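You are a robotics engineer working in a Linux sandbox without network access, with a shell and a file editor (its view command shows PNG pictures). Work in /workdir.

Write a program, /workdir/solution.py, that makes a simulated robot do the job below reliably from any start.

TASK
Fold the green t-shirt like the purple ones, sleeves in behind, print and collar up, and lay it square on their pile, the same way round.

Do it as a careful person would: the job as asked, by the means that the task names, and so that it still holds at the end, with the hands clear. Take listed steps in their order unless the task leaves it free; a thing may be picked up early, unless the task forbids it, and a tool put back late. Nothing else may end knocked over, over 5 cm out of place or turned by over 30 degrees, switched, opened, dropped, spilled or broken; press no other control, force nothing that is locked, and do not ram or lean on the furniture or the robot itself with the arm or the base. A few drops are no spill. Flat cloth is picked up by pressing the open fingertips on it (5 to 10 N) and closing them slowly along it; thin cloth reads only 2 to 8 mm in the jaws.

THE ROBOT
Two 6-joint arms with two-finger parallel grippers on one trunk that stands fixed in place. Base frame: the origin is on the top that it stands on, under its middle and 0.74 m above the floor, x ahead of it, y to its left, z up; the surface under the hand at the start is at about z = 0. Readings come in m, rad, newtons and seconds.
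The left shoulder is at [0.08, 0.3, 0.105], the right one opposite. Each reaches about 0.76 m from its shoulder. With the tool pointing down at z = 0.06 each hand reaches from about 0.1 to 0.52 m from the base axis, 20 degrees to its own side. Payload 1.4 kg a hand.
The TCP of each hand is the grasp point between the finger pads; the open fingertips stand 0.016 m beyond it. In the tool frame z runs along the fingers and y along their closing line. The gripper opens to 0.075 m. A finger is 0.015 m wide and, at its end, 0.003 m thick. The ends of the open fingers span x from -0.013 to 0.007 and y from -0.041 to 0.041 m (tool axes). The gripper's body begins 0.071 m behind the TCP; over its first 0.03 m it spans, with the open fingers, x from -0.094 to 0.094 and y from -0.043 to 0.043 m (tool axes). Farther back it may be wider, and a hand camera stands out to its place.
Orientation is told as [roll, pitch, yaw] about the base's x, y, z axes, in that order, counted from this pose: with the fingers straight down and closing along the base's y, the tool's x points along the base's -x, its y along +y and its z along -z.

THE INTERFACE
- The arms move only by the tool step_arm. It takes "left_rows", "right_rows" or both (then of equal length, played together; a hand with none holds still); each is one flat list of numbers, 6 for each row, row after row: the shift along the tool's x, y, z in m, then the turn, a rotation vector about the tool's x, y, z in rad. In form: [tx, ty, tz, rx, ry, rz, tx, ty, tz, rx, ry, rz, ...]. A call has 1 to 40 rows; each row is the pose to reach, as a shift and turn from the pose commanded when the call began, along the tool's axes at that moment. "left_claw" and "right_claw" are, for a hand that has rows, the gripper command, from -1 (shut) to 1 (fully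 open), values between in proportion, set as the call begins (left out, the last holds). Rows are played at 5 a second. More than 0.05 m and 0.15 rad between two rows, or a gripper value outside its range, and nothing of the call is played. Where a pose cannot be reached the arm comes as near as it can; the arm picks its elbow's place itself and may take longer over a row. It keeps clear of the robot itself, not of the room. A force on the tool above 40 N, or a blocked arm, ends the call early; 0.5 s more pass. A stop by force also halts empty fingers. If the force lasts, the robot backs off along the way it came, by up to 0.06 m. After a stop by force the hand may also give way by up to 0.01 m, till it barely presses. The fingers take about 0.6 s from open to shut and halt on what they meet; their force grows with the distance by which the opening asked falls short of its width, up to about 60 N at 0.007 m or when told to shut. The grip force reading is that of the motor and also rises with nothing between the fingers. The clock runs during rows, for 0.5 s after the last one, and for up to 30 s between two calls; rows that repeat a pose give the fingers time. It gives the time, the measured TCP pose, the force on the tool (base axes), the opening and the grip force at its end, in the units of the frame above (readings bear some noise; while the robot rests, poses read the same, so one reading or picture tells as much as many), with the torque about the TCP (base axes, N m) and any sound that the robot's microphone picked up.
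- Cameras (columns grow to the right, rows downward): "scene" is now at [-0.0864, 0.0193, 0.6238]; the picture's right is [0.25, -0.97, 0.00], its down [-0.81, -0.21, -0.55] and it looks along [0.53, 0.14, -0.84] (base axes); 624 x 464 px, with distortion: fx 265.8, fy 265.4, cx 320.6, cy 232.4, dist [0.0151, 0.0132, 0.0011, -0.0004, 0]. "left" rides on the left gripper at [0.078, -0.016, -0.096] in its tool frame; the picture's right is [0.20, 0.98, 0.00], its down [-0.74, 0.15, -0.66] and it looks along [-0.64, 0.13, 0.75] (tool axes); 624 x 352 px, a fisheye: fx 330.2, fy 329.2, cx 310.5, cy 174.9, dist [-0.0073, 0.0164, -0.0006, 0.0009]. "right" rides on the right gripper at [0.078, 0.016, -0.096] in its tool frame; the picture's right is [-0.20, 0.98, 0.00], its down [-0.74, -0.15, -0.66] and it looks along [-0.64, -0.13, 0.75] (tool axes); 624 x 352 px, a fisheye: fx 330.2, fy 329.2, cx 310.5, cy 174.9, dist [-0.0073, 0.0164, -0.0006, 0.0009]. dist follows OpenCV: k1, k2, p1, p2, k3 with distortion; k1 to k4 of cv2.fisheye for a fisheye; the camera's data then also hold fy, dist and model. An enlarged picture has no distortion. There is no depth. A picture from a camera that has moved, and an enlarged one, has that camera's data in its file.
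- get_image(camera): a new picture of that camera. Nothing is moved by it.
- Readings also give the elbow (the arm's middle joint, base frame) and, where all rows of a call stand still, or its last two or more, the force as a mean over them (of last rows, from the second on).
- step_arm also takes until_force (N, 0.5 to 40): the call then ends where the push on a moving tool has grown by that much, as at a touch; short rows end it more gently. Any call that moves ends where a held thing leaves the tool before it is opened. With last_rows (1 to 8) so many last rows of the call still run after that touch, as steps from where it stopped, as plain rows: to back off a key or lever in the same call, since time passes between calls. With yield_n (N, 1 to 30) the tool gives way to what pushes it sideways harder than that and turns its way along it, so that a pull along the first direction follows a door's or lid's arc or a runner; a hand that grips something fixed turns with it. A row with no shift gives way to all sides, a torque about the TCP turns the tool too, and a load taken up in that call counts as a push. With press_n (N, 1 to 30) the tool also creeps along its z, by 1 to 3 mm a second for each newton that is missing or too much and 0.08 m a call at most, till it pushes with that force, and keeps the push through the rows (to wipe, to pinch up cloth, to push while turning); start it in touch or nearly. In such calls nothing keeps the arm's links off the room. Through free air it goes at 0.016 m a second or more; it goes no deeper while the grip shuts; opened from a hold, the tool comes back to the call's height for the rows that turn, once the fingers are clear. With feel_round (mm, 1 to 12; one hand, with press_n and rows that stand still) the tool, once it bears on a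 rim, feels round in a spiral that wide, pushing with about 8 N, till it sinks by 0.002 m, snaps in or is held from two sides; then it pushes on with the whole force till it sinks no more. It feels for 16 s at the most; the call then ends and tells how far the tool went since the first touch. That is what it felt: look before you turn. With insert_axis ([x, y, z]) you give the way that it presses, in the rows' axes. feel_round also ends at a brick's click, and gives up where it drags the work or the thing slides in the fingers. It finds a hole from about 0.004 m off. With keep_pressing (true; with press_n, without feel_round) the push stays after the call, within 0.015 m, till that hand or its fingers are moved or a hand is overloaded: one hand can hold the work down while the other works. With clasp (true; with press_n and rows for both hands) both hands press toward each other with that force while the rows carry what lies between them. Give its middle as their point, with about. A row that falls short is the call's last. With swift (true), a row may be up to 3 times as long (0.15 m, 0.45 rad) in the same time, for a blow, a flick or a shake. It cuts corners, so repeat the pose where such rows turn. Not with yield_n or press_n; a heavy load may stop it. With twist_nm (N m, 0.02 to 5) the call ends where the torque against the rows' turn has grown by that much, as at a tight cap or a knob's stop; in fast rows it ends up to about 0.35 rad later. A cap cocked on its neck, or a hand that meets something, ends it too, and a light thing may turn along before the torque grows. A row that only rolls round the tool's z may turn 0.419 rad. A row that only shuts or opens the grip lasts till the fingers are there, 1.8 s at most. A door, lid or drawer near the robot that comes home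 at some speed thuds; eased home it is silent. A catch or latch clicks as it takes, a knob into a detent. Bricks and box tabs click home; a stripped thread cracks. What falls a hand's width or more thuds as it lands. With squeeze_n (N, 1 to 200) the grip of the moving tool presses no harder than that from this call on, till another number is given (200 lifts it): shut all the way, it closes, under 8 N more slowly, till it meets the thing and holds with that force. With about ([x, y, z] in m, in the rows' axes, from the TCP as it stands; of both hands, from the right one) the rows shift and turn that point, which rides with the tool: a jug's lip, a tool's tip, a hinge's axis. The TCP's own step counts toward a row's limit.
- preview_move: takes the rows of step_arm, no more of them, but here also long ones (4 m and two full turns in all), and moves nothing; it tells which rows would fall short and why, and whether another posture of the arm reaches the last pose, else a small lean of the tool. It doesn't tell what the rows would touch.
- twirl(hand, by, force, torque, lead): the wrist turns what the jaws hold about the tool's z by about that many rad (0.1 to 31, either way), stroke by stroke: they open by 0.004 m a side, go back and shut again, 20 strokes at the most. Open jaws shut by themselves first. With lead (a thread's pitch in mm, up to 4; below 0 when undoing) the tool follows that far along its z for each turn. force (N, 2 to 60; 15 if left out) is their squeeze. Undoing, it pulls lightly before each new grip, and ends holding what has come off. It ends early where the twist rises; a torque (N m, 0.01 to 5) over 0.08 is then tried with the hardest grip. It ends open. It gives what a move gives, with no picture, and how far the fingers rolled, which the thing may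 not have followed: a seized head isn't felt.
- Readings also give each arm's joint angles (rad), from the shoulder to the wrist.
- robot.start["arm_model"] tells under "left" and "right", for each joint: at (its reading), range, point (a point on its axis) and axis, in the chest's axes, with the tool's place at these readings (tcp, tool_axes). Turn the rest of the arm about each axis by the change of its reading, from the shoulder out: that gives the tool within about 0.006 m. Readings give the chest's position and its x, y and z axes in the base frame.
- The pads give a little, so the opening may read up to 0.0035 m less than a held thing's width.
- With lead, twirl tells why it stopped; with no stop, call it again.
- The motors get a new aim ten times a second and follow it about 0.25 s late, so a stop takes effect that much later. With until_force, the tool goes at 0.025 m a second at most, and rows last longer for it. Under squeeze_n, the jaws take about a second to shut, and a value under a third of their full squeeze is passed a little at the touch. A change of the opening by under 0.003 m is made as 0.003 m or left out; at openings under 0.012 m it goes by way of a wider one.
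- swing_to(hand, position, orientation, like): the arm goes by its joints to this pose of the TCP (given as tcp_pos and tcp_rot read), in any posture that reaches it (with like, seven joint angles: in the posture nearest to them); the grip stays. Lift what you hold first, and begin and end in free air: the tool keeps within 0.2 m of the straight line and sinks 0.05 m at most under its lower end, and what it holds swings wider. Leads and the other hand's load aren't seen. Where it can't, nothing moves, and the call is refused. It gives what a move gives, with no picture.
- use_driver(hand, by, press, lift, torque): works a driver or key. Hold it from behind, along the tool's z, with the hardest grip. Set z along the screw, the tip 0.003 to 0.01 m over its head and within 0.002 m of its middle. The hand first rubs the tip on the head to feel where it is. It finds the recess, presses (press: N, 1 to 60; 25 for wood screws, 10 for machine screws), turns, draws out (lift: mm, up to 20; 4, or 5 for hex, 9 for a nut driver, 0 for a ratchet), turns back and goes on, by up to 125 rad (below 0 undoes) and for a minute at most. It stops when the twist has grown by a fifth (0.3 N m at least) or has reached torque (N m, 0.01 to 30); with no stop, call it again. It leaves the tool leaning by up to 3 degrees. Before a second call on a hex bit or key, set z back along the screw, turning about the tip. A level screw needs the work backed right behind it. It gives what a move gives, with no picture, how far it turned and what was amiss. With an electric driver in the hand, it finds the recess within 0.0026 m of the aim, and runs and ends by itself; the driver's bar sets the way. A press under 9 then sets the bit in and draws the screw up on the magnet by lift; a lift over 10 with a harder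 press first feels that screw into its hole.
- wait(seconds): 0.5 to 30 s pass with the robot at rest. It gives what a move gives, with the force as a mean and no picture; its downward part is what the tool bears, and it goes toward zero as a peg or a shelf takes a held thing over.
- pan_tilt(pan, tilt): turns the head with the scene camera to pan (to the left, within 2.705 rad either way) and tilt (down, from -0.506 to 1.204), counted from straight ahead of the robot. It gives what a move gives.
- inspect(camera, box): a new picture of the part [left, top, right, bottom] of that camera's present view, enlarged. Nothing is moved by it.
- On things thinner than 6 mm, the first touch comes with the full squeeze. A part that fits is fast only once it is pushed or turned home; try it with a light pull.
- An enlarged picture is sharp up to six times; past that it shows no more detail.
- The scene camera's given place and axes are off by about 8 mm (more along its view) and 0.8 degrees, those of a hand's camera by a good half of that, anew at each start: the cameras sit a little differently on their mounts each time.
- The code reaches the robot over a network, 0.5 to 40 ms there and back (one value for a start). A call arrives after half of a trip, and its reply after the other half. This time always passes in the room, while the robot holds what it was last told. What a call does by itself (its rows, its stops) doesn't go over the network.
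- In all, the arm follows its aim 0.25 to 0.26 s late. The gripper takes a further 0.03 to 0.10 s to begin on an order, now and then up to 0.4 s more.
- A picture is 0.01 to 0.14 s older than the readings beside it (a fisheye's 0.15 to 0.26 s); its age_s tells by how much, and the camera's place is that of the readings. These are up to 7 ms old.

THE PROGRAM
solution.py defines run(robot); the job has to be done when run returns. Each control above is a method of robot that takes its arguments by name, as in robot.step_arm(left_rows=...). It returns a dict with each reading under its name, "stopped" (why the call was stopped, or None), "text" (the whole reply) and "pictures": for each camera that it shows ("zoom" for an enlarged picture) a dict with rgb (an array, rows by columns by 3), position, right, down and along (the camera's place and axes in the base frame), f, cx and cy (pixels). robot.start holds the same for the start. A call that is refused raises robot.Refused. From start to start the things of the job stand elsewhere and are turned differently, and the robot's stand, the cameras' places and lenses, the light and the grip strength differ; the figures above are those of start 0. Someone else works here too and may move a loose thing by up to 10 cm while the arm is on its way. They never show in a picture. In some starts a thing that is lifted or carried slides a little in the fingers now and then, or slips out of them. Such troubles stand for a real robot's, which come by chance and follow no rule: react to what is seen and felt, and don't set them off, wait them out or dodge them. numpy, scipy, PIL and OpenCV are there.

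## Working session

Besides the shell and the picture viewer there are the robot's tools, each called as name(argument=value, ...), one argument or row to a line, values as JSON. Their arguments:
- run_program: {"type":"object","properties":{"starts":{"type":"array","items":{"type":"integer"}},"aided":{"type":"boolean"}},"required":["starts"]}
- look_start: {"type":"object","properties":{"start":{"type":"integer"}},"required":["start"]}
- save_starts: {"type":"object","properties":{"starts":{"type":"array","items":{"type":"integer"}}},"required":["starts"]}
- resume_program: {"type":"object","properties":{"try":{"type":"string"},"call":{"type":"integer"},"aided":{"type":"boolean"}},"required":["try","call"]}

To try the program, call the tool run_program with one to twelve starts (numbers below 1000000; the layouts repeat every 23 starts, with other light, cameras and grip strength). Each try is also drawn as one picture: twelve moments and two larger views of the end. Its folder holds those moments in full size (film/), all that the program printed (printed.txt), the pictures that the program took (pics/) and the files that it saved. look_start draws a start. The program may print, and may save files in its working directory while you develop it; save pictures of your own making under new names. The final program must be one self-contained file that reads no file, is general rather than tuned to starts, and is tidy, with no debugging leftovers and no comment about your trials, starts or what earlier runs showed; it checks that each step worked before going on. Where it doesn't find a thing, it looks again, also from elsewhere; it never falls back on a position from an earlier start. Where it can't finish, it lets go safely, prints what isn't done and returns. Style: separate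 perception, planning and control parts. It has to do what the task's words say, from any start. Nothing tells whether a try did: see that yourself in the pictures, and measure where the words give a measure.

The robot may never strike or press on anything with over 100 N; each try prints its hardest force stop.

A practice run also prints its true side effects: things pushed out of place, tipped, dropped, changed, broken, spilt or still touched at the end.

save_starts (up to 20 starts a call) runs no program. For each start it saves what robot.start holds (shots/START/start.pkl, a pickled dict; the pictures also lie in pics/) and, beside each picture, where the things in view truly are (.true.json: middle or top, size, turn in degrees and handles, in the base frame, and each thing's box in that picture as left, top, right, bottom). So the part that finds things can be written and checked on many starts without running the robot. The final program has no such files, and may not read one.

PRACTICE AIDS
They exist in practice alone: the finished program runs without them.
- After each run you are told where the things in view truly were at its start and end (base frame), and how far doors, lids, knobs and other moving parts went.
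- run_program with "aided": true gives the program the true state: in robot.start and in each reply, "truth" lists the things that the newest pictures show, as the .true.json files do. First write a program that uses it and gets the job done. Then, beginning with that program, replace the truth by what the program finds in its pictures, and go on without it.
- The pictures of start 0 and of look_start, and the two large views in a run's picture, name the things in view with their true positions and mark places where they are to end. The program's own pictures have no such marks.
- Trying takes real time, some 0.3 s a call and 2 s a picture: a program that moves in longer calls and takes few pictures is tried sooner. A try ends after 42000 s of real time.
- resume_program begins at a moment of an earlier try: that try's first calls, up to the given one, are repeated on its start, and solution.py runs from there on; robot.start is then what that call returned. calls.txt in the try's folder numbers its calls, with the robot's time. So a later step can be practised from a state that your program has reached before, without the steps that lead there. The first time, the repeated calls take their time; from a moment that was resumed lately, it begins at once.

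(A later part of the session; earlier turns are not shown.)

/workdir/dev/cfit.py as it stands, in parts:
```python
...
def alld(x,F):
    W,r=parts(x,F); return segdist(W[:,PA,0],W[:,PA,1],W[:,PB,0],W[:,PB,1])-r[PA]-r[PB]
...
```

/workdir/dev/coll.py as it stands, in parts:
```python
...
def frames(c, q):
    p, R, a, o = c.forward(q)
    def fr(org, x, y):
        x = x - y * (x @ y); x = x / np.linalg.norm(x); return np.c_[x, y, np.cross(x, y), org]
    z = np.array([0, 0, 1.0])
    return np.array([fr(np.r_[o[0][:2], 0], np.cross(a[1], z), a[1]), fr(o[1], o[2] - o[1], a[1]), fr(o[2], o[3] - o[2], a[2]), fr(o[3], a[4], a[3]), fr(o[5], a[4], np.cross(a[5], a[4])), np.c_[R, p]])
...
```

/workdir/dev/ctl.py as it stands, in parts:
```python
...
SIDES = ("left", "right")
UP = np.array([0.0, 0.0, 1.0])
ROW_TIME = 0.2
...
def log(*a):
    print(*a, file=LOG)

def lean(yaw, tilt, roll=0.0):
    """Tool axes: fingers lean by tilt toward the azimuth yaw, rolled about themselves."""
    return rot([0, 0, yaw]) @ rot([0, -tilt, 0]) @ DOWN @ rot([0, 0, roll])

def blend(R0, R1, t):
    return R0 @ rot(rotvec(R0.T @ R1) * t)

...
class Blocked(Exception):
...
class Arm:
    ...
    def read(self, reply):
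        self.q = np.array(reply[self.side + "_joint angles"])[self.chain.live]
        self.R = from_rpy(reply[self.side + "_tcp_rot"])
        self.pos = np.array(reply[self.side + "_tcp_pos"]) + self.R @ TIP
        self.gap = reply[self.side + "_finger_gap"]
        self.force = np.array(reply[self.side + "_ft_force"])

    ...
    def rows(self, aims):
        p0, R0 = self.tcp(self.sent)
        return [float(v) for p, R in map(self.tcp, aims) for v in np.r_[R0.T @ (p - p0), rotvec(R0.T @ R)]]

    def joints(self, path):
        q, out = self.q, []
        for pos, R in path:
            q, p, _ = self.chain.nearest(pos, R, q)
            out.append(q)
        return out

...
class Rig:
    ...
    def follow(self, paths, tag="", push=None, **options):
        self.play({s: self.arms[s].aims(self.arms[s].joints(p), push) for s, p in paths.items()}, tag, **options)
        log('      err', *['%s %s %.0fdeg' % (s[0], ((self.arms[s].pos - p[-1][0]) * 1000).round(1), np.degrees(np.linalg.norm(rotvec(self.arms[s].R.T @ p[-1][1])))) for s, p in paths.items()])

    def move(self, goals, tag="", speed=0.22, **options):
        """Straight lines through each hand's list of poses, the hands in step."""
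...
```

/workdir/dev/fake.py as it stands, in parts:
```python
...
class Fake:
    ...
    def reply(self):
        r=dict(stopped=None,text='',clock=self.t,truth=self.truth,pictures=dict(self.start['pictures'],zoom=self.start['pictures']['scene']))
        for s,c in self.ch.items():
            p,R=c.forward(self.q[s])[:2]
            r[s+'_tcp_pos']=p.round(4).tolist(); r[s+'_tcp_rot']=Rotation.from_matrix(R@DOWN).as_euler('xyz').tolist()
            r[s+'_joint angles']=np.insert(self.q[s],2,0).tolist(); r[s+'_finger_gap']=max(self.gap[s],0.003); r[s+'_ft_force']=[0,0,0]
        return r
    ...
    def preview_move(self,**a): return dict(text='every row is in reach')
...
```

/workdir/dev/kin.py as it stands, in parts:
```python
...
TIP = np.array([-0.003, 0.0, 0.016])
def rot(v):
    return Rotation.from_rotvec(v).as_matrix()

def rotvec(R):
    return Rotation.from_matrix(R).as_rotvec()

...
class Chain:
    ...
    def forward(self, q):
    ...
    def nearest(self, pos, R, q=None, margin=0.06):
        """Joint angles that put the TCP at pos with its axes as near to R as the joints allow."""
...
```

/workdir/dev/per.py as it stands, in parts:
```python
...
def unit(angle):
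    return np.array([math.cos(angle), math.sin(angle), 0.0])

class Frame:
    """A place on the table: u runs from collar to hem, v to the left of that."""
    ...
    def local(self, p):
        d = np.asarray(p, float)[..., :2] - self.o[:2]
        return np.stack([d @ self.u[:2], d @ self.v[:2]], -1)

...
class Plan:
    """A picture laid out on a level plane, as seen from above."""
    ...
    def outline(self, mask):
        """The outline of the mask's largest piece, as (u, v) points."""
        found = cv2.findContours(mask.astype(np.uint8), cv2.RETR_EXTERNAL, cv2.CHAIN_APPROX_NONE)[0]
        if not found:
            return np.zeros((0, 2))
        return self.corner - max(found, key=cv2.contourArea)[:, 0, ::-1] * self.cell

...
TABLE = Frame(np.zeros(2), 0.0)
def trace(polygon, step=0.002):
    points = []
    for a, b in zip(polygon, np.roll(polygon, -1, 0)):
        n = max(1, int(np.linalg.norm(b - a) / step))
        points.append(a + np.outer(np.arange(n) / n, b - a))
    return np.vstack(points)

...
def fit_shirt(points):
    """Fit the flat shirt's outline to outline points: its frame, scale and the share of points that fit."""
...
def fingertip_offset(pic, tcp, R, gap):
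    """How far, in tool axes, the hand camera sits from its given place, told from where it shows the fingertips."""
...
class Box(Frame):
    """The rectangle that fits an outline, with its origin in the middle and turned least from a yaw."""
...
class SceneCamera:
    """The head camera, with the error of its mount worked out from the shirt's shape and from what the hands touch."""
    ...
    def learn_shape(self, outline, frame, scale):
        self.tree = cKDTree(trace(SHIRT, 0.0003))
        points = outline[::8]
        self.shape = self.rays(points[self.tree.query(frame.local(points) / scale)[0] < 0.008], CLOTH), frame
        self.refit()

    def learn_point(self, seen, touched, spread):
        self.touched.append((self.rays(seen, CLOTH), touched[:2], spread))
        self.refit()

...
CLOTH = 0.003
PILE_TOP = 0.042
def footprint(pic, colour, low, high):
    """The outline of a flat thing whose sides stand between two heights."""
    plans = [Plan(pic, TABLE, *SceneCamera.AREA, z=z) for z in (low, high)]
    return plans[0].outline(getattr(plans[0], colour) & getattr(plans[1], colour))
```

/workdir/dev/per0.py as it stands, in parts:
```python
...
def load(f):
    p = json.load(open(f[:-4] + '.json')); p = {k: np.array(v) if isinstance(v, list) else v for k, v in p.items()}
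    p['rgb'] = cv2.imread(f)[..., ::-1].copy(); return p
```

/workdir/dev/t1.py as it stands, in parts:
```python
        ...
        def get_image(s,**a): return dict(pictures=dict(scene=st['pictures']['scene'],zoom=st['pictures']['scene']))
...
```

```bash
cd /workdir/dev; cat > job.py <<'E'

rad = math.radians
SIGN = {"left": 1, "right": -1}
RIGHT_ANGLE = math.pi / 2
HAND = np.array([(0.094, 0.03, -0.09), (0.094, -0.03, -0.09), (-0.094, 0.043, -0.071), (-0.094, -0.043, -0.071), (0.0, 0.043, -0.071), (0.0, -0.043, -0.071)]) - TIP
PARK = {"left": (np.array([0.30, 0.50, 0.16]), lean(0.7, 0.25)), "right": (np.array([0.33, -0.38, 0.12]), lean(-0.25, 0.2))}
HALF = 0.1075

def hand(yaw, tilt=0.0, toward=0.0):
    return lean(toward, tilt, toward - yaw)

def wrap(angle):
    return (angle + math.pi) % (2 * math.pi) - math.pi

class Grasp:
    """A pinch: where the inner finger stands, the azimuth from it to the outer finger, and the opening."""
    def __init__(self, inner, out, gap, thick=0.002, tilt=0.0, dip=0.06, yaw=None):
        self.inner, self.out, self.gap, self.thick, self.tilt, self.dip, self.yaw = inner, out, gap, thick, tilt, dip, yaw
        self.n = unit(out)

    def centre(self):
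        return self.inner + self.n * self.gap / 2

def hand_clear(g, p, R):
    pts = p + HAND @ R.T
    over = np.all(np.abs(g.pile.local(pts)) < [0.14, 0.125], axis=1)
    return (pts[:, 2] - np.where(over, 0.045, 0.0)).min()

def bearing(arm, p):
    d = p - arm.chain.point[0]
    return math.atan2(d[1], d[0])

def choose(g, s, G):
    arm = g.arms[s]; az = bearing(arm, G.centre())
    ref = az if G.yaw is None else G.yaw
    yaw = ref + wrap(2 * (G.out + RIGHT_ANGLE - ref)) / 2
    for _, d, t in sorted((2 * abs(d) + abs(t - G.tilt), d, t) for d in np.arange(-4, 5) * 0.13 for t in np.arange(-0.64, 0.8, 0.08)):
        G.n = unit(G.out + d); p = G.centre()
        R = rot(G.dip * np.cross(UP, G.n)) @ lean(yaw + d, t)
        if hand_clear(g, p, R) < 0.008: continue
        q, pp, Rq = arm.chain.nearest(p + 0.008 * unit(az), R)
        if np.linalg.norm(rotvec(R.T @ Rq)) > 0.02 or q[2] < 0.6: continue
        qs = [arm.chain.nearest(p - 0.02 * unit(az) + h * UP, R, q)[0] for h in (0.07, 0.03, 0.0)]
        if "fall short" in g.robot.preview_move(**{s + "_rows": arm.rows(qs)})["text"]: continue
        log("choose", s, p.round(3), "yaw %.0f d %.2f tilt %.2f" % (math.degrees(yaw + d), d, t))
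        G.R, G.yaw = R, yaw + d
        return G
    raise Blocked("no pose %s %s" % (s, G.centre().round(3)))

def picture(g, tag):
    pic = g.eye.picture()
    t = [t for t in g.eye.reply.get("truth", []) if "green" in t["name"]]
    if t:
        g.truth = t = t[0]
        log("LOOK", tag, "own", (np.array(t["own_corners"]) * 1000).round().astype(int).tolist(), "neck", t["neck"], "top", t["top_z"])
    return pic

def plan_of(g, tag, z=CLOTH):
    return Plan(picture(g, tag), TABLE, *SceneCamera.AREA, z=z)

def wrist_plan(g, s, height):
    arm = g.arms[s]; pic = dict(g.robot.get_image(camera=s)["pictures"][s])
    o = fingertip_offset(pic, arm.pos - arm.R @ TIP, arm.R, arm.gap)
    if not hasattr(arm, "offs"): arm.offs = []
    if o is not None: arm.offs.append(o)
    if arm.offs: pic["position"] = pic["position"] + arm.R @ np.median(arm.offs, axis=0)
    x, y, z = arm.pos
    return Plan(pic, TABLE, (x - 0.09, x + 0.09), (y - 0.09, y + 0.09), z=z - 0.01 * abs(arm.R[2, 0]) + height, cell=0.001)

def land(g, grasps, tag, force):
    g.move({s: [(G.centre() + (0.02 + G.thick) * UP, G.R)] for s, G in grasps.items()}, tag + " corr")
    g.move({s: [(G.centre() + 0.001 * UP, G.R)] for s, G in grasps.items()}, tag + " down", speed=0.028)
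    g.play({s: g.arms[s].aims([g.arms[s].q], -force * UP) for s in grasps}, tag + " push")

def approach(g, grasps, tag):
    g.move({s: [(G.centre() + 0.09 * UP, G.R), (G.centre() + (0.03 + 2 * G.thick) * UP, G.R)] for s, G in grasps.items()}, tag + " above", gap={s: G.gap for s, G in grasps.items()}, squeeze_n=200)

def shut(g, grasps, tag, force):
    aims = {}
    for s, G in grasps.items():
        a = g.arms[s]; aims[s] = a.aims(a.joints([(a.pos - G.n * G.gap / 2, G.R)]), -force * UP, 4)[1:]
        G.before = a.pos.copy()
    g.play(aims, tag + " shut", gap=0.0, squeeze_n=60)
    log("PINCH", tag, *["%s gap %.4f moved %.0f miss %s" % (s, g.arms[s].gap, 1000 * (G.before - g.arms[s].pos) @ G.n, ((G.before - G.centre()) * 1000).round()) for s, G in grasps.items()])
    return [s for s in grasps if g.arms[s].gap < 0.0005]

def pinch(g, grasps, tag, force=7.0):
    approach(g, grasps, tag); land(g, grasps, tag, force)
    if g.V.get("wrist"):
        for s in grasps: g.robot.get_image(camera=s)
    if shut(g, grasps, tag, force): raise Blocked("empty " + tag)

def pinch_tip(g, s, G, tip, azimuth, spread, tag, force=7.0):
    choose(g, s, G); approach(g, {s: G}, tag); found = tip
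    for attempt in range(3):
        land(g, {s: G}, tag, force)
        new = wrist_plan(g, s, G.thick).tip(azimuth, found, 0.05)
        if new is None: raise Blocked("no tip " + tag)
        G.inner = G.inner + new - found; found = new
        e = (G.centre() - g.arms[s].pos) * [1, 1, 0]
        log("tip", s, "off", ((found - tip) * 1000).round(), "e", (e * 1000).round())
        if attempt == 2 or np.linalg.norm(e) < 0.006 + 0.002 * attempt: break
        g.move({s: [(g.arms[s].pos + 0.018 * UP, G.R)]}, tag + " again")
        if np.linalg.norm(e) > 0.012: choose(g, s, G)
    g.eye.learn_point(tip, found, spread)
    return not shut(g, {s: G}, tag, force)

def curve(start, end, height, power, n, part=(0.0, 1.0)):
    out = []
    for t in np.linspace(*part, n + 1)[1:]:
        c, sn = math.cos(math.pi * t), max(0.0, math.sin(math.pi * t)); k = (abs(c) ** power + sn ** power) ** (-1 / power)
        out.append(start + (end - start) * (1 - k * c) / 2 + height * k * sn * UP)
    return out

def arch(g, s, end, R, height, tag, power=1.4, step=0.025, soft=0.012):
    arm = g.arms[s]
    n = 2 * max(4, int(np.linalg.norm(end - arm.pos) * 0.75 / step))
    pts = curve(arm.pos, end + soft * UP, height - soft / 2, power, n) + [end + soft * k / 3 * UP for k in (3, 2, 1, 0)]
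    g.follow({s: [(p, blend(arm.R, R, (i + 1) / len(pts))) for i, p in enumerate(pts)]}, tag)

def release(g, sweeps, gap=0.026, tag=""):
    g.move({s: [(g.arms[s].pos + 0.4 * d, g.arms[s].R)] for s, d in sweeps.items()}, tag + " open", gap=gap, squeeze_n=200)
    g.move({s: [(g.arms[s].pos + k * d + h * UP, g.arms[s].R) for k, h in ((0.7, 0.003), (1, 0.035), (1, 0.08))] for s, d in sweeps.items()}, tag + " up", speed=0.12)

def park(g, sides=SIDES):
    g.move({s: [PARK[s]] for s in sides}, "park")

def carry(g, keys, tag, half=None, speed=0.2):
    """keys: (middle, yaw, left axes, right axes); yaw is that of the frame whose v runs from the right hand to the left."""
    L, R = g.arms["left"], g.arms["right"]; d = L.pos - R.pos
    at = ((L.pos + R.pos) / 2, math.atan2(d[1], d[0]) - RIGHT_ANGLE, L.R, R.R); h0 = np.linalg.norm(d[:2]) / 2; half = half or h0
    paths = {s: [] for s in SIDES}
    for to in keys:
        turn = wrap(to[1] - at[1])
        n = math.ceil(max((np.linalg.norm(to[0] - at[0]) + half * abs(turn)) / (speed * ROW_TIME), *[np.linalg.norm(rotvec(at[i].T @ to[i])) / 0.13 for i in (2, 3)], 1))
        for t in np.arange(1, n + 1) / n:
            for i, s in enumerate(SIDES):
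                paths[s].append((at[0] + (to[0] - at[0]) * t + SIGN[s] * (h0 + (half - h0) * t) * unit(at[1] + turn * t + RIGHT_ANGLE), blend(at[2 + i], to[2 + i], t)))
        at, h0 = to, half
    g.follow(paths, tag)

def span(g):
    return np.linalg.norm(g.arms["left"].pos - g.arms["right"].pos) / 2

def fold_sleeve(g, s, V, first):
    F, sg = g.F, SIGN[s]; az = F.yaw + sg * rad(104)
    for attempt in range(3):
        tip = plan_of(g, "sleeve " + s).tip(az, F.at(0.1, sg * 0.27), 0.07)
        bite = V["D"] + 0.008 * attempt
        G = Grasp(tip + 0.004 * F.u - sg * bite * F.v, F.yaw + sg * RIGHT_ANGLE, bite + 0.009 - 0.004 * attempt, tilt=-0.1, yaw=F.yaw)
        if pinch_tip(g, s, G, tip, az, 0.004 + 0.01 * attempt, "sleeve"): break
        release(g, {s: 0 * UP}); park(g, [s])
    else: raise Blocked("empty sleeve")
    d = 0.276 - bite - HALF
    arch(g, s, g.arms[s].pos - sg * (2 * d + V["more"]) * F.v + (0.008 if first else 0.014) * UP, lean(F.yaw, 0), d, "sleeve")
    release(g, {s: -sg * 0.025 * F.v}); park(g, [s])

def strip_axis(o, F, reach=0.30):
    l = F.local(o); u0 = l[abs(l[:, 1]) < 0.09, 0].min(); us = u0 + np.arange(0.05, reach, 0.02)
    e = np.array([(lambda v: (v.min(), v.max()))(l[abs(l[:, 0] - u) < 0.005, 1]) for u in us])
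    k, b = np.polyfit(us, e.mean(1), 1)
    S = Frame(F.at(0, b), F.yaw + math.atan(k)); l = S.local(o)
    return Frame(S.at(np.mean([l[abs(l[:, 1] - v) < 0.03, 0].min() for v in (-0.057, 0.057)]) + 0.016, 0), S.yaw)

def widths(o, S, us):
    l = S.local(o); out = []
    for u in us:
        v = l[abs(l[:, 0] - u) < 0.005, 1]; out.append((round(v.max() * 1000), round(v.min() * 1000)) if len(v) else None)
    return out

def fold_hem(g, s, V):
    sg = SIGN[s]
    for attempt in range(3):
        P = plan_of(g, "hem " + s, 0.005); o = P.outline(P.green); S = strip_axis(o, g.F); az = S.yaw + sg * rad(70)
        log("STRIP", widths(o, S, np.arange(0.04, 0.48, 0.06)))
        tip = P.tip(az, S.at(0.44, sg * 0.14), 0.1); out = sg * S.local(tip)[1]; log("hem tip", S.local(tip).round(3))
        if out < 0.118: return
        bite = V["hD"] + 0.008 * attempt
        G = Grasp(tip - 0.005 * S.u - sg * bite * S.v, S.yaw + sg * RIGHT_ANGLE, bite + 0.006 - 0.004 * attempt, 0.003, 0.2, yaw=S.yaw)
        if pinch_tip(g, s, G, tip, az, 0.012, "hem"): break
        release(g, {s: 0 * UP}); park(g, [s])
    else: raise Blocked("empty hem")
    d = 0.178 - 0.9 * bite - HALF
    end = S.at(0.484 - V["hu"], sg * (HALF - d - V["over"]), g.arms[s].pos[2] + 0.006)
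    arch(g, s, end, lean(S.yaw, 0.3), d + V["high"], "hem")
    release(g, {s: -sg * V["hsweep"] * S.v}); park(g, [s])

def see_strip(g):
    o = footprint(picture(g, "strip"), "green", 0.003, 0.01); S = strip_axis(o, g.F); l = S.local(o); c = {}
    log("STRIP", widths(o, S, np.arange(0.04, 0.48, 0.06)))
    for s, sg in SIGN.items():
        u = np.median(l[(l[:, 0] > 0.4) & (abs(sg * l[:, 1] - 0.07) < 0.02), 0])
        c[s] = S.at(min(u, 0.488), sg * (sg * l[abs(l[:, 0] - u + 0.025) < 0.01, 1]).max())
    return S, c

def see_collar(g, S):
    P = plan_of(g, "raised"); N = strip_axis(P.outline(P.green), S, 0.12); log("collar", N.o.round(3), round(math.degrees(N.yaw - S.yaw), 1))
    return Frame(N.o, S.yaw)

def half_fold(g, S, c, V):
    a = rad(V["ba"]); du, dv = V["bite"]
    gr = {s: choose(g, s, Grasp(c[s] - du * S.u - sg * dv * S.v, S.yaw + sg * (RIGHT_ANGLE - a), V["bgap"], 0.005, 0.35, yaw=S.yaw - sg * a)) for s, sg in SIGN.items()}
    pinch(g, gr, "half")
    w = span(g); u = S.local((g.arms["left"].pos + g.arms["right"].pos) / 2)[0]; e = rad(V["bend"]); m = (a + e) / 2
    both = lambda yaw, tilt, toward: [hand(S.yaw - sg * yaw, tilt, S.yaw - sg * toward) for sg in (1, -1)]
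    carry(g, [(S.at(u, 0, 0.1), S.yaw, *both(0.7 * a + 0.3 * m, 0.7, 0.6)), (S.at(u + V["drag"], 0, 0.24), S.yaw, *both(0.5 * a + 0.5 * m, 1.0, 0.6))], "raise", w)
    N = see_collar(g, S); u1 = du + V["short"]
    carry(g, [(N.at(0.25, 0, 0.245), S.yaw, *both(m, 0.8, 0.8)), (N.at(0.13, 0, 0.165), S.yaw, *both((m + e) / 2, 0.5, 1.0)), (N.at(u1 + 0.01, 0, 0.06), S.yaw, *both(e, 0.4, 1.1)),
              (N.at(u1, 0, 0.035), S.yaw, *both(e, 0.4, 1.1)), (N.at(u1, 0, 0.022), S.yaw, *both(e, 0.4, 1.1))], "lay", w)
    picture(g, "laid")
    release(g, {s: V["bsweep"] * unit(S.yaw + sg * rad(V["bdir"])) for s, sg in SIGN.items()}); park(g)

def see_packet(g, tag, yaw, base=0.0):
    pic = picture(g, tag); B = Box(footprint(pic, "green", base + 0.004, base + 0.018), yaw)
    log("PACKET", tag, B.o.round(3), "yaw %.1f size %.3f %.3f beyond %.3f %.3f" % (math.degrees(B.yaw), B.length, B.width, B.beyond.max(), B.beyond.min()))
    return B

def side_edge(B, u, sg):
    l = B.local(B.outline); return (sg * l[abs(l[:, 0] - u) < 0.008, 1]).max()

def page_turn(g, B, V):
    D = V["pD"]; gr = {}
    for s, u in (("left", B.length / 2 - 0.025), ("right", 0.04 - B.length / 2)):
        gr[s] = choose(g, s, Grasp(B.at(u, side_edge(B, u, 1) - D), B.yaw + RIGHT_ANGLE - SIGN[s] * rad(V["pa"]), D + 0.014, 0.009, 0.0 if s == "left" else 0.5, V["dip"], B.yaw))
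    pinch(g, gr, "page")
    w = span(g); T = Frame(np.array([0.34, min(-0.01, g.pile.o[1] - 0.34)]), rad(18)); line = T.yaw - RIGHT_ANGLE; h = 2 * HALF - D
    R = lambda a, b: (hand(T.yaw - 0.2, a, -0.5), hand(T.yaw + 0.1, b, 0.6))
    carry(g, [(T.at(0.008, HALF + 0.02, 0.12), line, *R(0.1, 0.6)), (T.at(0.008, HALF + 0.04, h + 0.045), line, *R(0.35, 0.75))], "page up", w)
    picture(g, "page hang")
    v1 = D - HALF
    carry(g, [(T.at(0.008, HALF, h), line, *R(0.35, 0.7)), (T.at(0.008, HALF - 0.07, h - 0.04), line, *R(0.4, 0.65)), (T.at(0.008, v1 + 0.012, 0.06), line, *R(0.45, 0.6)), (T.at(0.008, v1, 0.03), line, *R(0.4, 0.6)), (T.at(0.008, v1, 0.02), line, *R(0.4, 0.6))], "page down", w)
    release(g, {s: -V["psweep"] * T.v for s in SIDES}, 0.03); park(g)
    return T

def transfer(g, B, V):
    a = rad(V["ta"]); du, dv = V["tbite"]; P = g.pile; u = du - B.length / 2
    gr = {s: choose(g, s, Grasp(B.at(u, sg * (side_edge(B, u, sg) - dv)), B.yaw + sg * (RIGHT_ANGLE + a), V["tgap"], 0.009, 0.0, V["dip"], B.yaw)) for s, sg in SIGN.items()}
    pinch(g, gr, "transfer")
    w = span(g); h = B.length - du
    R = lambda F, l, r: (hand(F.yaw + a, l, -0.6), hand(F.yaw - a, r, 0.95))
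    carry(g, [(B.at(u + 0.03, 0, 0.12), B.yaw, *R(B, 0.2, 0.3)), (B.at(u + 0.12, 0, h + 0.09), B.yaw, *R(B, 0.6, 0.8))], "lift", w)
    picture(g, "hang")
    arm = g.arms["right"]; z = PILE_TOP + h
    reaches = lambda p: np.linalg.norm(arm.chain.nearest(p, hand(-a, 1.5, 0.9))[1] - p) < 0.002
    top = next(x for x in np.arange(P.length / 2 + 0.03, -0.1, -0.005) if reaches(P.at(x, -w, z + 0.02))); log("top u %.3f" % top)
    u1 = du - P.length / 2; f = lambda t: top + (u1 - top) * t
    carry(g, [(P.at(top - 0.08, -0.03, z + 0.05), P.yaw, *R(P, 0.8, 1.4)), (P.at(top, 0, z + 0.02), P.yaw, *R(P, 0.9, 1.5)), (P.at(f(0.25), 0, z - 0.03), P.yaw, *R(P, 0.7, 1.3)),
              (P.at(f(0.95), 0, PILE_TOP + 0.06), P.yaw, *R(P, 0.3, 0.8)), (P.at(u1, 0, PILE_TOP + 0.03), P.yaw, *R(P, 0.3, 0.7)), (P.at(u1, 0, PILE_TOP + 0.022), P.yaw, *R(P, 0.3, 0.7))], "drape", w)
    picture(g, "draped")
    release(g, {s: V["tsweep"] * unit(P.yaw + sg * (RIGHT_ANGLE + a)) for s, sg in SIGN.items()}, 0.03)
    g.move({"right": [(np.array([0.3, 0.0, 0.18]), hand(0.3, 0.5, 0.9)), PARK["right"]], "left": [(g.arms["left"].pos + 0.03 * UP, g.arms["left"].R), PARK["left"]]}, "park")

def begin(robot):
    g = Rig(robot); park(g); g.eye = SceneCamera(robot)
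    P = plan_of(g, "start"); o = P.outline(P.green); F, scale, share = fit_shirt(o); g.eye.learn_shape(o, F, scale)
    pic = picture(g, "start"); P = Plan(pic, TABLE, *SceneCamera.AREA); g.F = fit_shirt(P.outline(P.green))[0]
    see_pile(g, pic)
    return g

def see_pile(g, pic):
    g.pile = B = Box(footprint(pic, "purple", 0.006, PILE_TOP - 0.004), 0.0)
    log("PILE", B.o.round(3), "yaw %.1f size %.3f %.3f" % (math.degrees(B.yaw), B.length, B.width), [(t["centre"], t["yaw"] - 90) for t in g.eye.reply.get("truth", []) if "purple" in t["name"]])

def run(robot):
    import time, traceback; t0 = time.time()
    try: main(robot)
    except Exception as e:
        log(traceback.format_exc()); print("ERR", repr(e)[:120])

NECKS = [(0.088,0.047),(0.106,0.025),(0.093,-0.005),(0.077,0.047),(0.081,-0.033),(0.101,0.018),(0.084,0.036),(0.081,0.028),(0.092,0.043),(0.094,0.024),(0.144,-0.384),(0.102,-0.05),(0.087,-0.013),(0.084,0.043),(0.075,-0.033),(0.094,0.059),(0.094,0.014),(0.093,-0.028),(0.087,0.073),(0.088,-0.01),(0.088,0.063),(0.078,-0.027),(0.099,0.03)]
def layout(robot):
    n = np.array([t for t in robot.start["truth"] if "green" in t["name"]][0]["neck"][:2])
    return int(np.argmin([np.linalg.norm(n - x) for x in NECKS]))
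E
cat > e9.py <<'E'
def variant(k):
    V = dict(D=0.026, more=0.002, hD=0.03, hu=0.02, over=(0.015, 0.03)[k % 2], high=0.005, hsweep=0.03, drag=0.0, short=0.0, bsweep=0.025, wrist=1,
             pD=0.032, pa=15, dip=0.1, psweep=0.03, tsweep=0.025)
    V.update([dict(ba=15, bend=30, bite=(0.022, 0.03), bgap=0.042, bdir=160), dict(ba=45, bend=120, bite=(0.032, 0.032), bgap=0.044, bdir=150), dict(ba=45, bend=60, bite=(0.032, 0.032), bgap=0.044, bdir=170)][k % 3])
    V.update([dict(ta=0, tbite=(0.04, 0.032), tgap=0.046), dict(ta=30, tbite=(0.05, 0.032), tgap=0.05)][k // 2 % 2])
    return V
def main(robot):
    k = layout(robot); g = begin(robot); g.V = V = variant(k); log(k, V)
    for s in ("right", "left"): fold_sleeve(g, s, V, s == "right")
    see_pile(g, picture(g, "pile"))
    for s in ("right", "left"): fold_hem(g, s, V)
    half_fold(g, *see_strip(g), V)
    T = page_turn(g, see_packet(g, "folded", g.F.yaw), V)
    transfer(g, see_packet(g, "turned", T.yaw), V)
    B = see_packet(g, "placed", g.pile.yaw, PILE_TOP); log("RESULT", g.pile.local(B.o).round(3), round(math.degrees(B.yaw - g.pile.yaw), 1))
E
cat > dry.py <<'E'
"""offline: the two-hand steps on ideal shapes, with clearances"""
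import sys,os,importlib.util,math
os.chdir('/workdir/dev')
import numpy as np, cfit, coll
from fake import Fake
X=np.load('cfit.npy'); os.chdir('/tmp')
for k in map(int,sys.argv[1:]):
    spec=importlib.util.spec_from_file_location('sol','/workdir/solution.py'); m=importlib.util.module_from_spec(spec); spec.loader.exec_module(m)
    f=Fake(k); g=m.Rig(f); g.V=V=m.variant(k); out={}
    t=[t for t in f.truth if 'green' in t['name']][0]; n=np.array(t['neck']); h=np.array(t['own_corners'])[:2].mean(0); g.F=S=m.Frame(n,math.atan2(*(h-n)[1::-1]))
    t=max([t for t in f.truth if 'purple' in t['name']],key=lambda t:t['centre'][2])
    def box(F,L=.244,W=.215): return m.Box(np.array([F.at(*p)[:2] for p in m.trace(np.array([(1,1),(1,-1),(-1,-1),(-1,1)])*[L/2,W/2])]),F.yaw)
    g.pile=box(m.Frame(np.array(t['centre']),math.radians(t['yaw']-90)))
    m.picture=lambda *a:None; m.see_collar=lambda g,S:m.Frame(S.at(.14,0),S.yaw)
    play=g.play
    def spy(aims,tag='',**o):
        n=max(map(len,aims.values())); Fr=[]; low=9
        for i in range(n):
            qs=[aims[s][min(i,len(aims[s])-1)] if s in aims else g.arms[s].q for s in m.SIDES]
            Fr.append([coll.frames(f.ch[s],q) for s,q in zip(m.SIDES,qs)])
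            low=min(low,*[m.hand_clear(g,*g.arms[s].chain.forward(q)[:2]) for s,q in zip(m.SIDES,qs)])
        D=cfit.alld(X,np.array(Fr)); v=np.array([D[:,cfit.isarm].min(),D[:,~cfit.isarm].min(),low])
        if v.min()<0.022: out[tag]=(v*1000).round().astype(int).tolist()
        play(aims,tag,**o)
    g.play=spy
    try:
        m.park(g); m.half_fold(g,S,{s:S.at(.484,sg*.11) for s,sg in m.SIGN.items()},V)
        T=m.page_turn(g,box(m.Frame(S.at(.25,0),S.yaw),.25),V); m.transfer(g,box(T,.25),V)
    except m.Blocked as e: print(e)
    print(k,round(f.t),out,[l.strip() for l in open('/tmp/log.txt') if l.startswith('top')])
E
cat kin.py ctl.py per.py job.py e9.py > ../solution.py; python3 dry.py 0 1 2 3 4 5 6 7 8 9 11 12 13 14 15 16 17 18 19 20 21 22 2>&1 | cut -c1-260; grep -v "^ " /tmp/log.txt | grep choose; python3 -c "
import pickle;m=pickle.load(open('/workdir/shots/0/start.pkl','rb'))['arm_model']['right'];print(m)"
```

```text
0 63 {'page above': [-58, 44, 98], 'page corr': [-32, 44, 73], 'page down': [-26, 45, 34], 'page push': [-6, 47, 19], 'page shut': [6, 53, 21], 'page up': [-6, 44, 76]} ['top u 0.072']
1 65 {'half push': [77, 284, 16], 'half shut': [70, 278, 18], 'page above': [-52, 51, 98], 'page corr': [-23, 50, 69], 'page down': [-16, 50, 33], 'page push': [1, 51, 20], 'page shut': [16, 61, 22], 'page up': [-1, 51, 75]} ['top u 0.092']
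2 64 {'half push': [71, 275, 16], 'half shut': [66, 269, 18], 'page above': [-47, 59, 81], 'page corr': [-30, 57, 63], 'page down': [-27, 55, 36], 'page push': [-11, 54, 23], 'page shut': [-1, 49, 25], 'page up': [-1, 61, 73]} ['top u 0.152']
3 63 {'page above': [-56, 42, 98], 'page corr': [-29, 41, 70], 'page down': [-23, 41, 33], 'page push': [-7, 42, 19], 'page shut': [5, 49, 21], 'page up': [-6, 43, 76]} ['top u 0.152']
4 65 {'page above': [-24, 62, 81], 'page corr': [0, 60, 63], 'page down': [3, 50, 35], 'page push': [19, 28, 27]} ['top u 0.152']
5 64 {'half push': [76, 288, 18], 'half shut': [71, 282, 19], 'page above': [-49, 51, 89], 'page corr': [-21, 50, 67], 'page down': [-13, 50, 33], 'page push': [3, 50, 21], 'page shut': [17, 59, 23], 'page up': [2, 52, 76]} ['top u 0.092']
6 64 {'page above': [-59, 49, 98], 'page corr': [-33, 46, 66], 'page down': [-28, 46, 33], 'page push': [-12, 47, 20], 'page shut': [1, 55, 22], 'page up': [-8, 48, 74]} ['top u 0.122']
7 66 {'page above': [-46, 43, 94], 'page corr': [-20, 42, 75], 'page down': [-12, 41, 33], 'page push': [5, 41, 21], 'page up': [8, 48, 81]} ['top u 0.152']
8 64 {'half push': [74, 286, 18], 'half shut': [66, 280, 20], 'page above': [-60, 47, 98], 'page corr': [-31, 46, 68], 'page down': [-25, 47, 35], 'page push': [-9, 48, 19], 'page shut': [2, 56, 21], 'page up': [-9, 47, 76]} ['top u 0.127']
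9 62 {'page above': [-53, 50, 92], 'page corr': [-30, 49, 76], 'page down': [-24, 48, 33], 'page push': [-1, 49, 21], 'page shut': [9, 57, 23], 'page up': [-2, 50, 76]} ['top u 0.122']
11 62 {'half down': [77, 280, 18], 'half push': [78, 278, -15], 'half shut': [71, 271, -14], 'page above': [-18, 70, 82], 'page corr': [4, 66, 63], 'page down': [8, 53, 36]} ['top u 0.152']
12 62 {'page above': [-28, 51, 81], 'page corr': [3, 51, 62], 'page down': [7, 48, 34]} ['top u 0.072']
13 65 {'page above': [-52, 41, 98], 'page corr': [-21, 40, 69], 'page down': [-15, 40, 33], 'page push': [-2, 42, 19], 'page shut': [18, 49, 21], 'page up': [2, 42, 76]} ['top u 0.132']
14 63 {' up': [81, 20, 85], 'page above': [-15, 57, 81], 'page corr': [14, 52, 63], 'page down': [18, 40, 35], 'page push': [31, 21, 26], 'page shut': [46, 21, 28]} ['top u 0.152']
15 64 {' up': [142, 19, 86], 'page above': [-62, 44, 98], 'page corr': [-40, 46, 79], 'page down': [-36, 46, 32], 'page push': [-9, 49, 18], 'page shut': [5, 55, 20], 'page up': [-9, 42, 76]} ['top u 0.102']
16 66 {'half push': [85, 285, 19], 'half shut': [70, 277, 20], 'page above': [-50, 51, 80], 'page corr': [-25, 51, 61], 'page down': [-20, 51, 33], 'page push': [-1, 52, 22], 'page shut': [10, 55, 24], 'page up': [0, 53, 75]} ['top u 0.142']
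17 63 {'half push': [76, 286, -3], 'half shut': [65, 279, 18], 'page above': [-17, 56, 81], 'page corr': [14, 52, 62], 'page down': [18, 48, 34]} ['top u 0.152']
18 63 {' up': [144, 10, 85], 'page above': [-60, 40, 98], 'page corr': [-38, 41, 81], 'page down': [-35, 41, 43], 'page push': [-18, 45, 17], 'page shut': [1, 52, 20], 'page up': [-10, 38, 77]} ['top u 0.107']
19 66 {'half push': [78, 276, 18], 'half shut': [65, 270, 19], 'page above': [-40, 57, 81], 'page corr': [-22, 56, 62], 'page down': [-18, 55, 34], 'page push': [2, 46, 24], 'page shut': [10, 41, 26], 'page up': [7, 61, 75]} ['top u 0.152']
20 66 {'page above': [-64, 43, 98], 'page corr': [-41, 44, 79], 'page down': [-37, 44, 32], 'page push': [-14, 48, 17], 'page shut': [-1, 54, 20], 'page up': [-12, 42, 76]} ['top u 0.147']
21 61 {'page above': [-22, 57, 81], 'page corr': [8, 53, 63], 'page down': [12, 47, 35]} ['top u 0.152']
22 65 {'half push': [80, 277, 16], 'half shut': [71, 272, 17], 'page above': [-47, 45, 98], 'page corr': [-14, 43, 68], 'page down': [-8, 43, 33], 'page push': [7, 44, 20], 'page shut': [27, 54, 22], 'page up': [8, 47, 80]} ['top u 0.097']
choose left [0.563 0.139 0.   ] yaw -43 d 0.00 tilt 0.40
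choose right [ 0.569 -0.048  0.   ] yaw 47 d 0.00 tilt 0.48
choose left [0.451 0.14  0.   ] yaw -13 d 0.00 tilt -0.00
choose right [0.255 0.133 0.   ] yaw 17 d 0.00 tilt 0.48
choose left [0.227 0.055 0.   ] yaw 48 d 0.00 tilt -0.00
choose right [ 0.287 -0.129  0.   ] yaw -12 d 0.00 tilt -0.00
{'at': [0.01292, 0.44506, 0.0, 1.29085, 1.41337, 1.55422, 0.01606], 'range': [[-2.58309, 3.01942], [-1.53589, 2.05949], [0.0, 0.0], [0.03491, 3.05433], [-1.53589, 1.53589], [0.03491, 3.10669], [-2.05949, 2.05949]], 'point': [[0.06, -0.3, -0.0409], [0.08, -0.2997, 0.0], [0.08, -0.2997, 0.0], [0.1936, -0.2983, 0.2383], [0.4451, -0.295, 0.2573], [0.4841, -0.2945, 0.183], [0.4443, -0.2945, 0.148]], 'axis': [[0.0, 0.0, 1.0], [-0.0129, 0.9999, 0.0], [0.0, 0.0, 0.0], [-0.0129, 0.9999, 0.0], [-0.0129, 0.9999, 0.0], [-0.9999, -0.0129, 0.0077], [-0.0079, 0.0164, -0.9998]], 'slides': [False, False, False, False, False, False, False], 'tcp': [0.3993, -0.2922, 0.0173], 'tool_axes': [[-1.0, 0.0032, 0.0079], [0.0034, 0.9999, 0.0164], [-0.0079, 0.0164, -0.9998]]}
```

```bash
cd /workdir/dev; python3 - <<'E'
s=open('job.py').read()
a=s.index("def page_turn"); b=s.index("def transfer")
s=s[:a]+'''def page_turn(g, B, V):
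    D = V["pD"]; gr = {}; far = "left" if B.o[1] > -0.015 else "right"; k = SIGN[far]
    for s in SIDES:
        u = B.length / 2 - 0.025 if s == far else 0.04 - B.length / 2
        gr[s] = choose(g, s, Grasp(B.at(u, k * (D - side_edge(B, u, -k))), B.yaw - k * (RIGHT_ANGLE + rad(V["pa"])), D + 0.014, 0.009, 0.0 if s == far else 0.55, V["dip"], B.yaw))
    pinch(g, gr, "page")
    w = span(g); T = Frame(np.array([0.34, min(-0.02 * k, g.pile.o[1] - 0.34)]), k * rad(20)); line = T.yaw - k * RIGHT_ANGLE; h = 2 * HALF - D
    key = lambda v, z, a, b: (T.at(0.008, k * v, z), line, *(hand(T.yaw - 0.3 * k, a, -0.5 * k), hand(T.yaw + 0.1 * k, b, 0.7 * k))[::k])
    carry(g, [key(-HALF, 0.12, 0.6, 0.7), key(-HALF - 0.04, h + 0.045, 0.9, 0.8)], "page up", w)
    picture(g, "page hang")
    v1 = HALF - D
    carry(g, [key(-HALF, h, 0.8, 0.8), key(0.07 - HALF, h - 0.04, 0.5, 0.8), key(v1 - 0.012, 0.06, 0.1, 0.65), key(v1, 0.03, 0, 0.6), key(v1, 0.02, 0, 0.6)], "page down", w)
    release(g, {s: k * V["psweep"] * T.v for s in SIDES}, 0.03, high=0.05)
    near = SIDES[k > 0]
    g.move({near: [(g.arms[near].pos + np.array([-0.01, -0.15 * k, 0.03]), g.arms[near].R)], far: [(g.arms[far].pos + 0.06 * UP, g.arms[far].R)]}, "away"); park(g)
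    return T

'''+s[b:]
s=s.replace('def release(g, sweeps, gap=0.026, tag=""):','def release(g, sweeps, gap=0.026, tag="", high=0.08):').replace("(1, 0.035), (1, 0.08))","(1, 0.03), (1, high))")
open('job.py','w').write(s)
E
sed -i 's/pa=15/pa=10/' e9.py
cat kin.py ctl.py per.py job.py e9.py > ../solution.py; python3 dry.py 0 1 2 3 4 5 6 7 8 9 11 12 14 18 2>&1 | cut -c1-260; grep -v "^ " /tmp/log.txt | grep choose; python3 fake.py 0; tail -3 /tmp/log.txt | cut -c1-200
```

```text
0 64 {'page above': [9, 62, 73]} ['top u 0.072']
1 67 {'half push': [77, 284, 16], 'half shut': [70, 278, 18], 'page above': [22, 86, 74], 'page push': [30, 55, 16], 'page shut': [34, 50, 17]} ['top u 0.092']
2 65 {'half push': [71, 275, 16], 'half shut': [66, 269, 18], 'page above': [21, 80, 74], 'page push': [25, 54, 16], 'page shut': [36, 45, 18]} ['top u 0.152']
3 64 {'page above': [7, 50, 74], 'page push': [30, 18, 24], 'page shut': [32, 17, 23]} ['top u 0.152']
4 66 {'page above': [15, 61, 74]} ['top u 0.152']
5 66 {'half push': [76, 288, 18], 'half shut': [71, 282, 19], 'page above': [22, 84, 74], 'page push': [30, 54, 15], 'page shut': [35, 47, 17]} ['top u 0.092']
6 66 {'page above': [13, 58, 74], 'page push': [30, 29, 17], 'page shut': [34, 25, 18]} ['top u 0.122']
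7 68 {'page above': [19, 62, 74]} ['top u 0.152']
8 66 {'half push': [74, 286, 18], 'half shut': [66, 280, 20], 'page above': [12, 66, 74]} ['top u 0.127']
9 64 {'page above': [22, 74, 74], 'page push': [28, 45, 15], 'page shut': [35, 39, 17]} ['top u 0.122']
11 64 {'half down': [77, 280, 18], 'half push': [78, 278, -15], 'half shut': [71, 271, -14], 'page above': [7, 74, 73], 'page shut': [30, 38, 22]} ['top u 0.152']
12 64 {'page above': [21, 84, 75], 'page push': [29, 65, 3], 'page shut': [39, 52, 5]} ['top u 0.072']
14 64 {' up': [81, 20, 85], 'page above': [13, 54, 74], 'page shut': [31, 19, 23]} ['top u 0.152']
18 65 {' up': [144, 10, 85], 'page above': [-7, 58, 73], 'page push': [30, 20, 22], 'page shut': [26, 25, 20]} ['top u 0.107']
choose left [0.562 0.124 0.   ] yaw -21 d 0.00 tilt 0.32
choose right [ 0.541 -0.076  0.   ] yaw 9 d 0.00 tilt 0.32
choose left [ 0.421 -0.061  0.   ] yaw -16 d 0.00 tilt 0.32
choose right [ 0.237 -0.041  0.   ] yaw -16 d 0.00 tilt 0.56
choose left [0.225 0.041 0.   ] yaw 50 d 0.00 tilt -0.00
choose right [ 0.291 -0.141  0.   ] yaw -10 d 0.00 tilt -0.00
ERR Blocked('no tip sleeve')
0 sim time 7.1
                    ^^^^^^^^^^^^^^^^^^^^^^^^^^^^^^
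sol.Blocked: no tip sleeve
```

```bash
cd /workdir/dev; python3 - <<'E'
s=open('job.py').read()
s=s.replace("self.n = unit(out)\n","self.n, self.high = unit(out), 0.09\n").replace("(G.centre() + 0.09 * UP, G.R), (G.centre() + (0.03 + 2 * G.thick)","(G.centre() + G.high * UP, G.R), (G.centre() + (0.03 + G.thick)")
s=s.replace('''    pinch(g, gr, "page")''','''        gr[s].high = 0.11 if s == far else 0.055
    pinch(g, gr, "page")''')
open('job.py','w').write(s)
E
cat kin.py ctl.py per.py job.py e9.py > ../solution.py; python3 dry.py 0 3 11 18 2>&1 | cut -c1-260
cat > paths.py <<'E'
import sys,os,importlib.util
from fake import Fake
os.chdir('/tmp')
spec=importlib.util.spec_from_file_location('sol','/workdir/solution.py'); m=importlib.util.module_from_spec(spec); spec.loader.exec_module(m)
m.wrist_plan=lambda g,s,h:m.plan_of(g,'w')
f=Fake(int(sys.argv[1])); m.run(f); print(f.t)
E
python3 paths.py 2; grep "PILE\|PACKET\|STRIP\|collar\|Error" /tmp/log.txt | cut -c1-200
```

```text
0 64 {'page above': [15, 58, 65]} ['top u 0.072']
3 64 {'page above': [13, 46, 65], 'page push': [30, 18, 24], 'page shut': [32, 17, 23]} ['top u 0.152']
11 64 {'half down': [77, 280, 18], 'half push': [78, 278, -15], 'half shut': [71, 271, -14], 'page above': [19, 70, 64], 'page shut': [30, 38, 22]} ['top u 0.152']
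18 65 {' up': [145, 10, 85], 'page above': [9, 54, 64], 'page push': [29, 20, 22], 'page shut': [26, 25, 20]} ['top u 0.107']
136.7
PILE [0.379 0.356 0.   ] yaw -0.9 size 0.201 0.174 [([0.393, 0.363, 0.031], -1.0), ([0.387, 0.357, 0.01], -4.0)]
PILE [0.379 0.356 0.   ] yaw -0.9 size 0.201 0.174 [([0.393, 0.363, 0.031], -1.0), ([0.387, 0.357, 0.01], -4.0)]
STRIP [(190, -190), (280, -281), (252, -252), (182, -181), (182, -181), (181, -181), (181, -182), (180, -181)]
STRIP [(189, -190), (280, -281), (252, -251), (182, -181), (182, -181), (181, -181), (181, -182), (179, -181)]
STRIP [(190, -192), (279, -278), (248, -247), (180, -180), (180, -180), (180, -180), (179, -181), (179, -179)]
collar [ 0.096 -0.009  0.   ] -0.9
PACKET folded [ 0.329 -0.026  0.   ] yaw -4.1 size 0.469 0.360 beyond 0.096 -0.026
PACKET turned [ 0.329 -0.026  0.   ] yaw -4.1 size 0.469 0.360 beyond 0.096 -0.026
PACKET placed [ 0.301 -0.024  0.   ] yaw -4.1 size 0.436 0.336 beyond 0.088 -0.024
```

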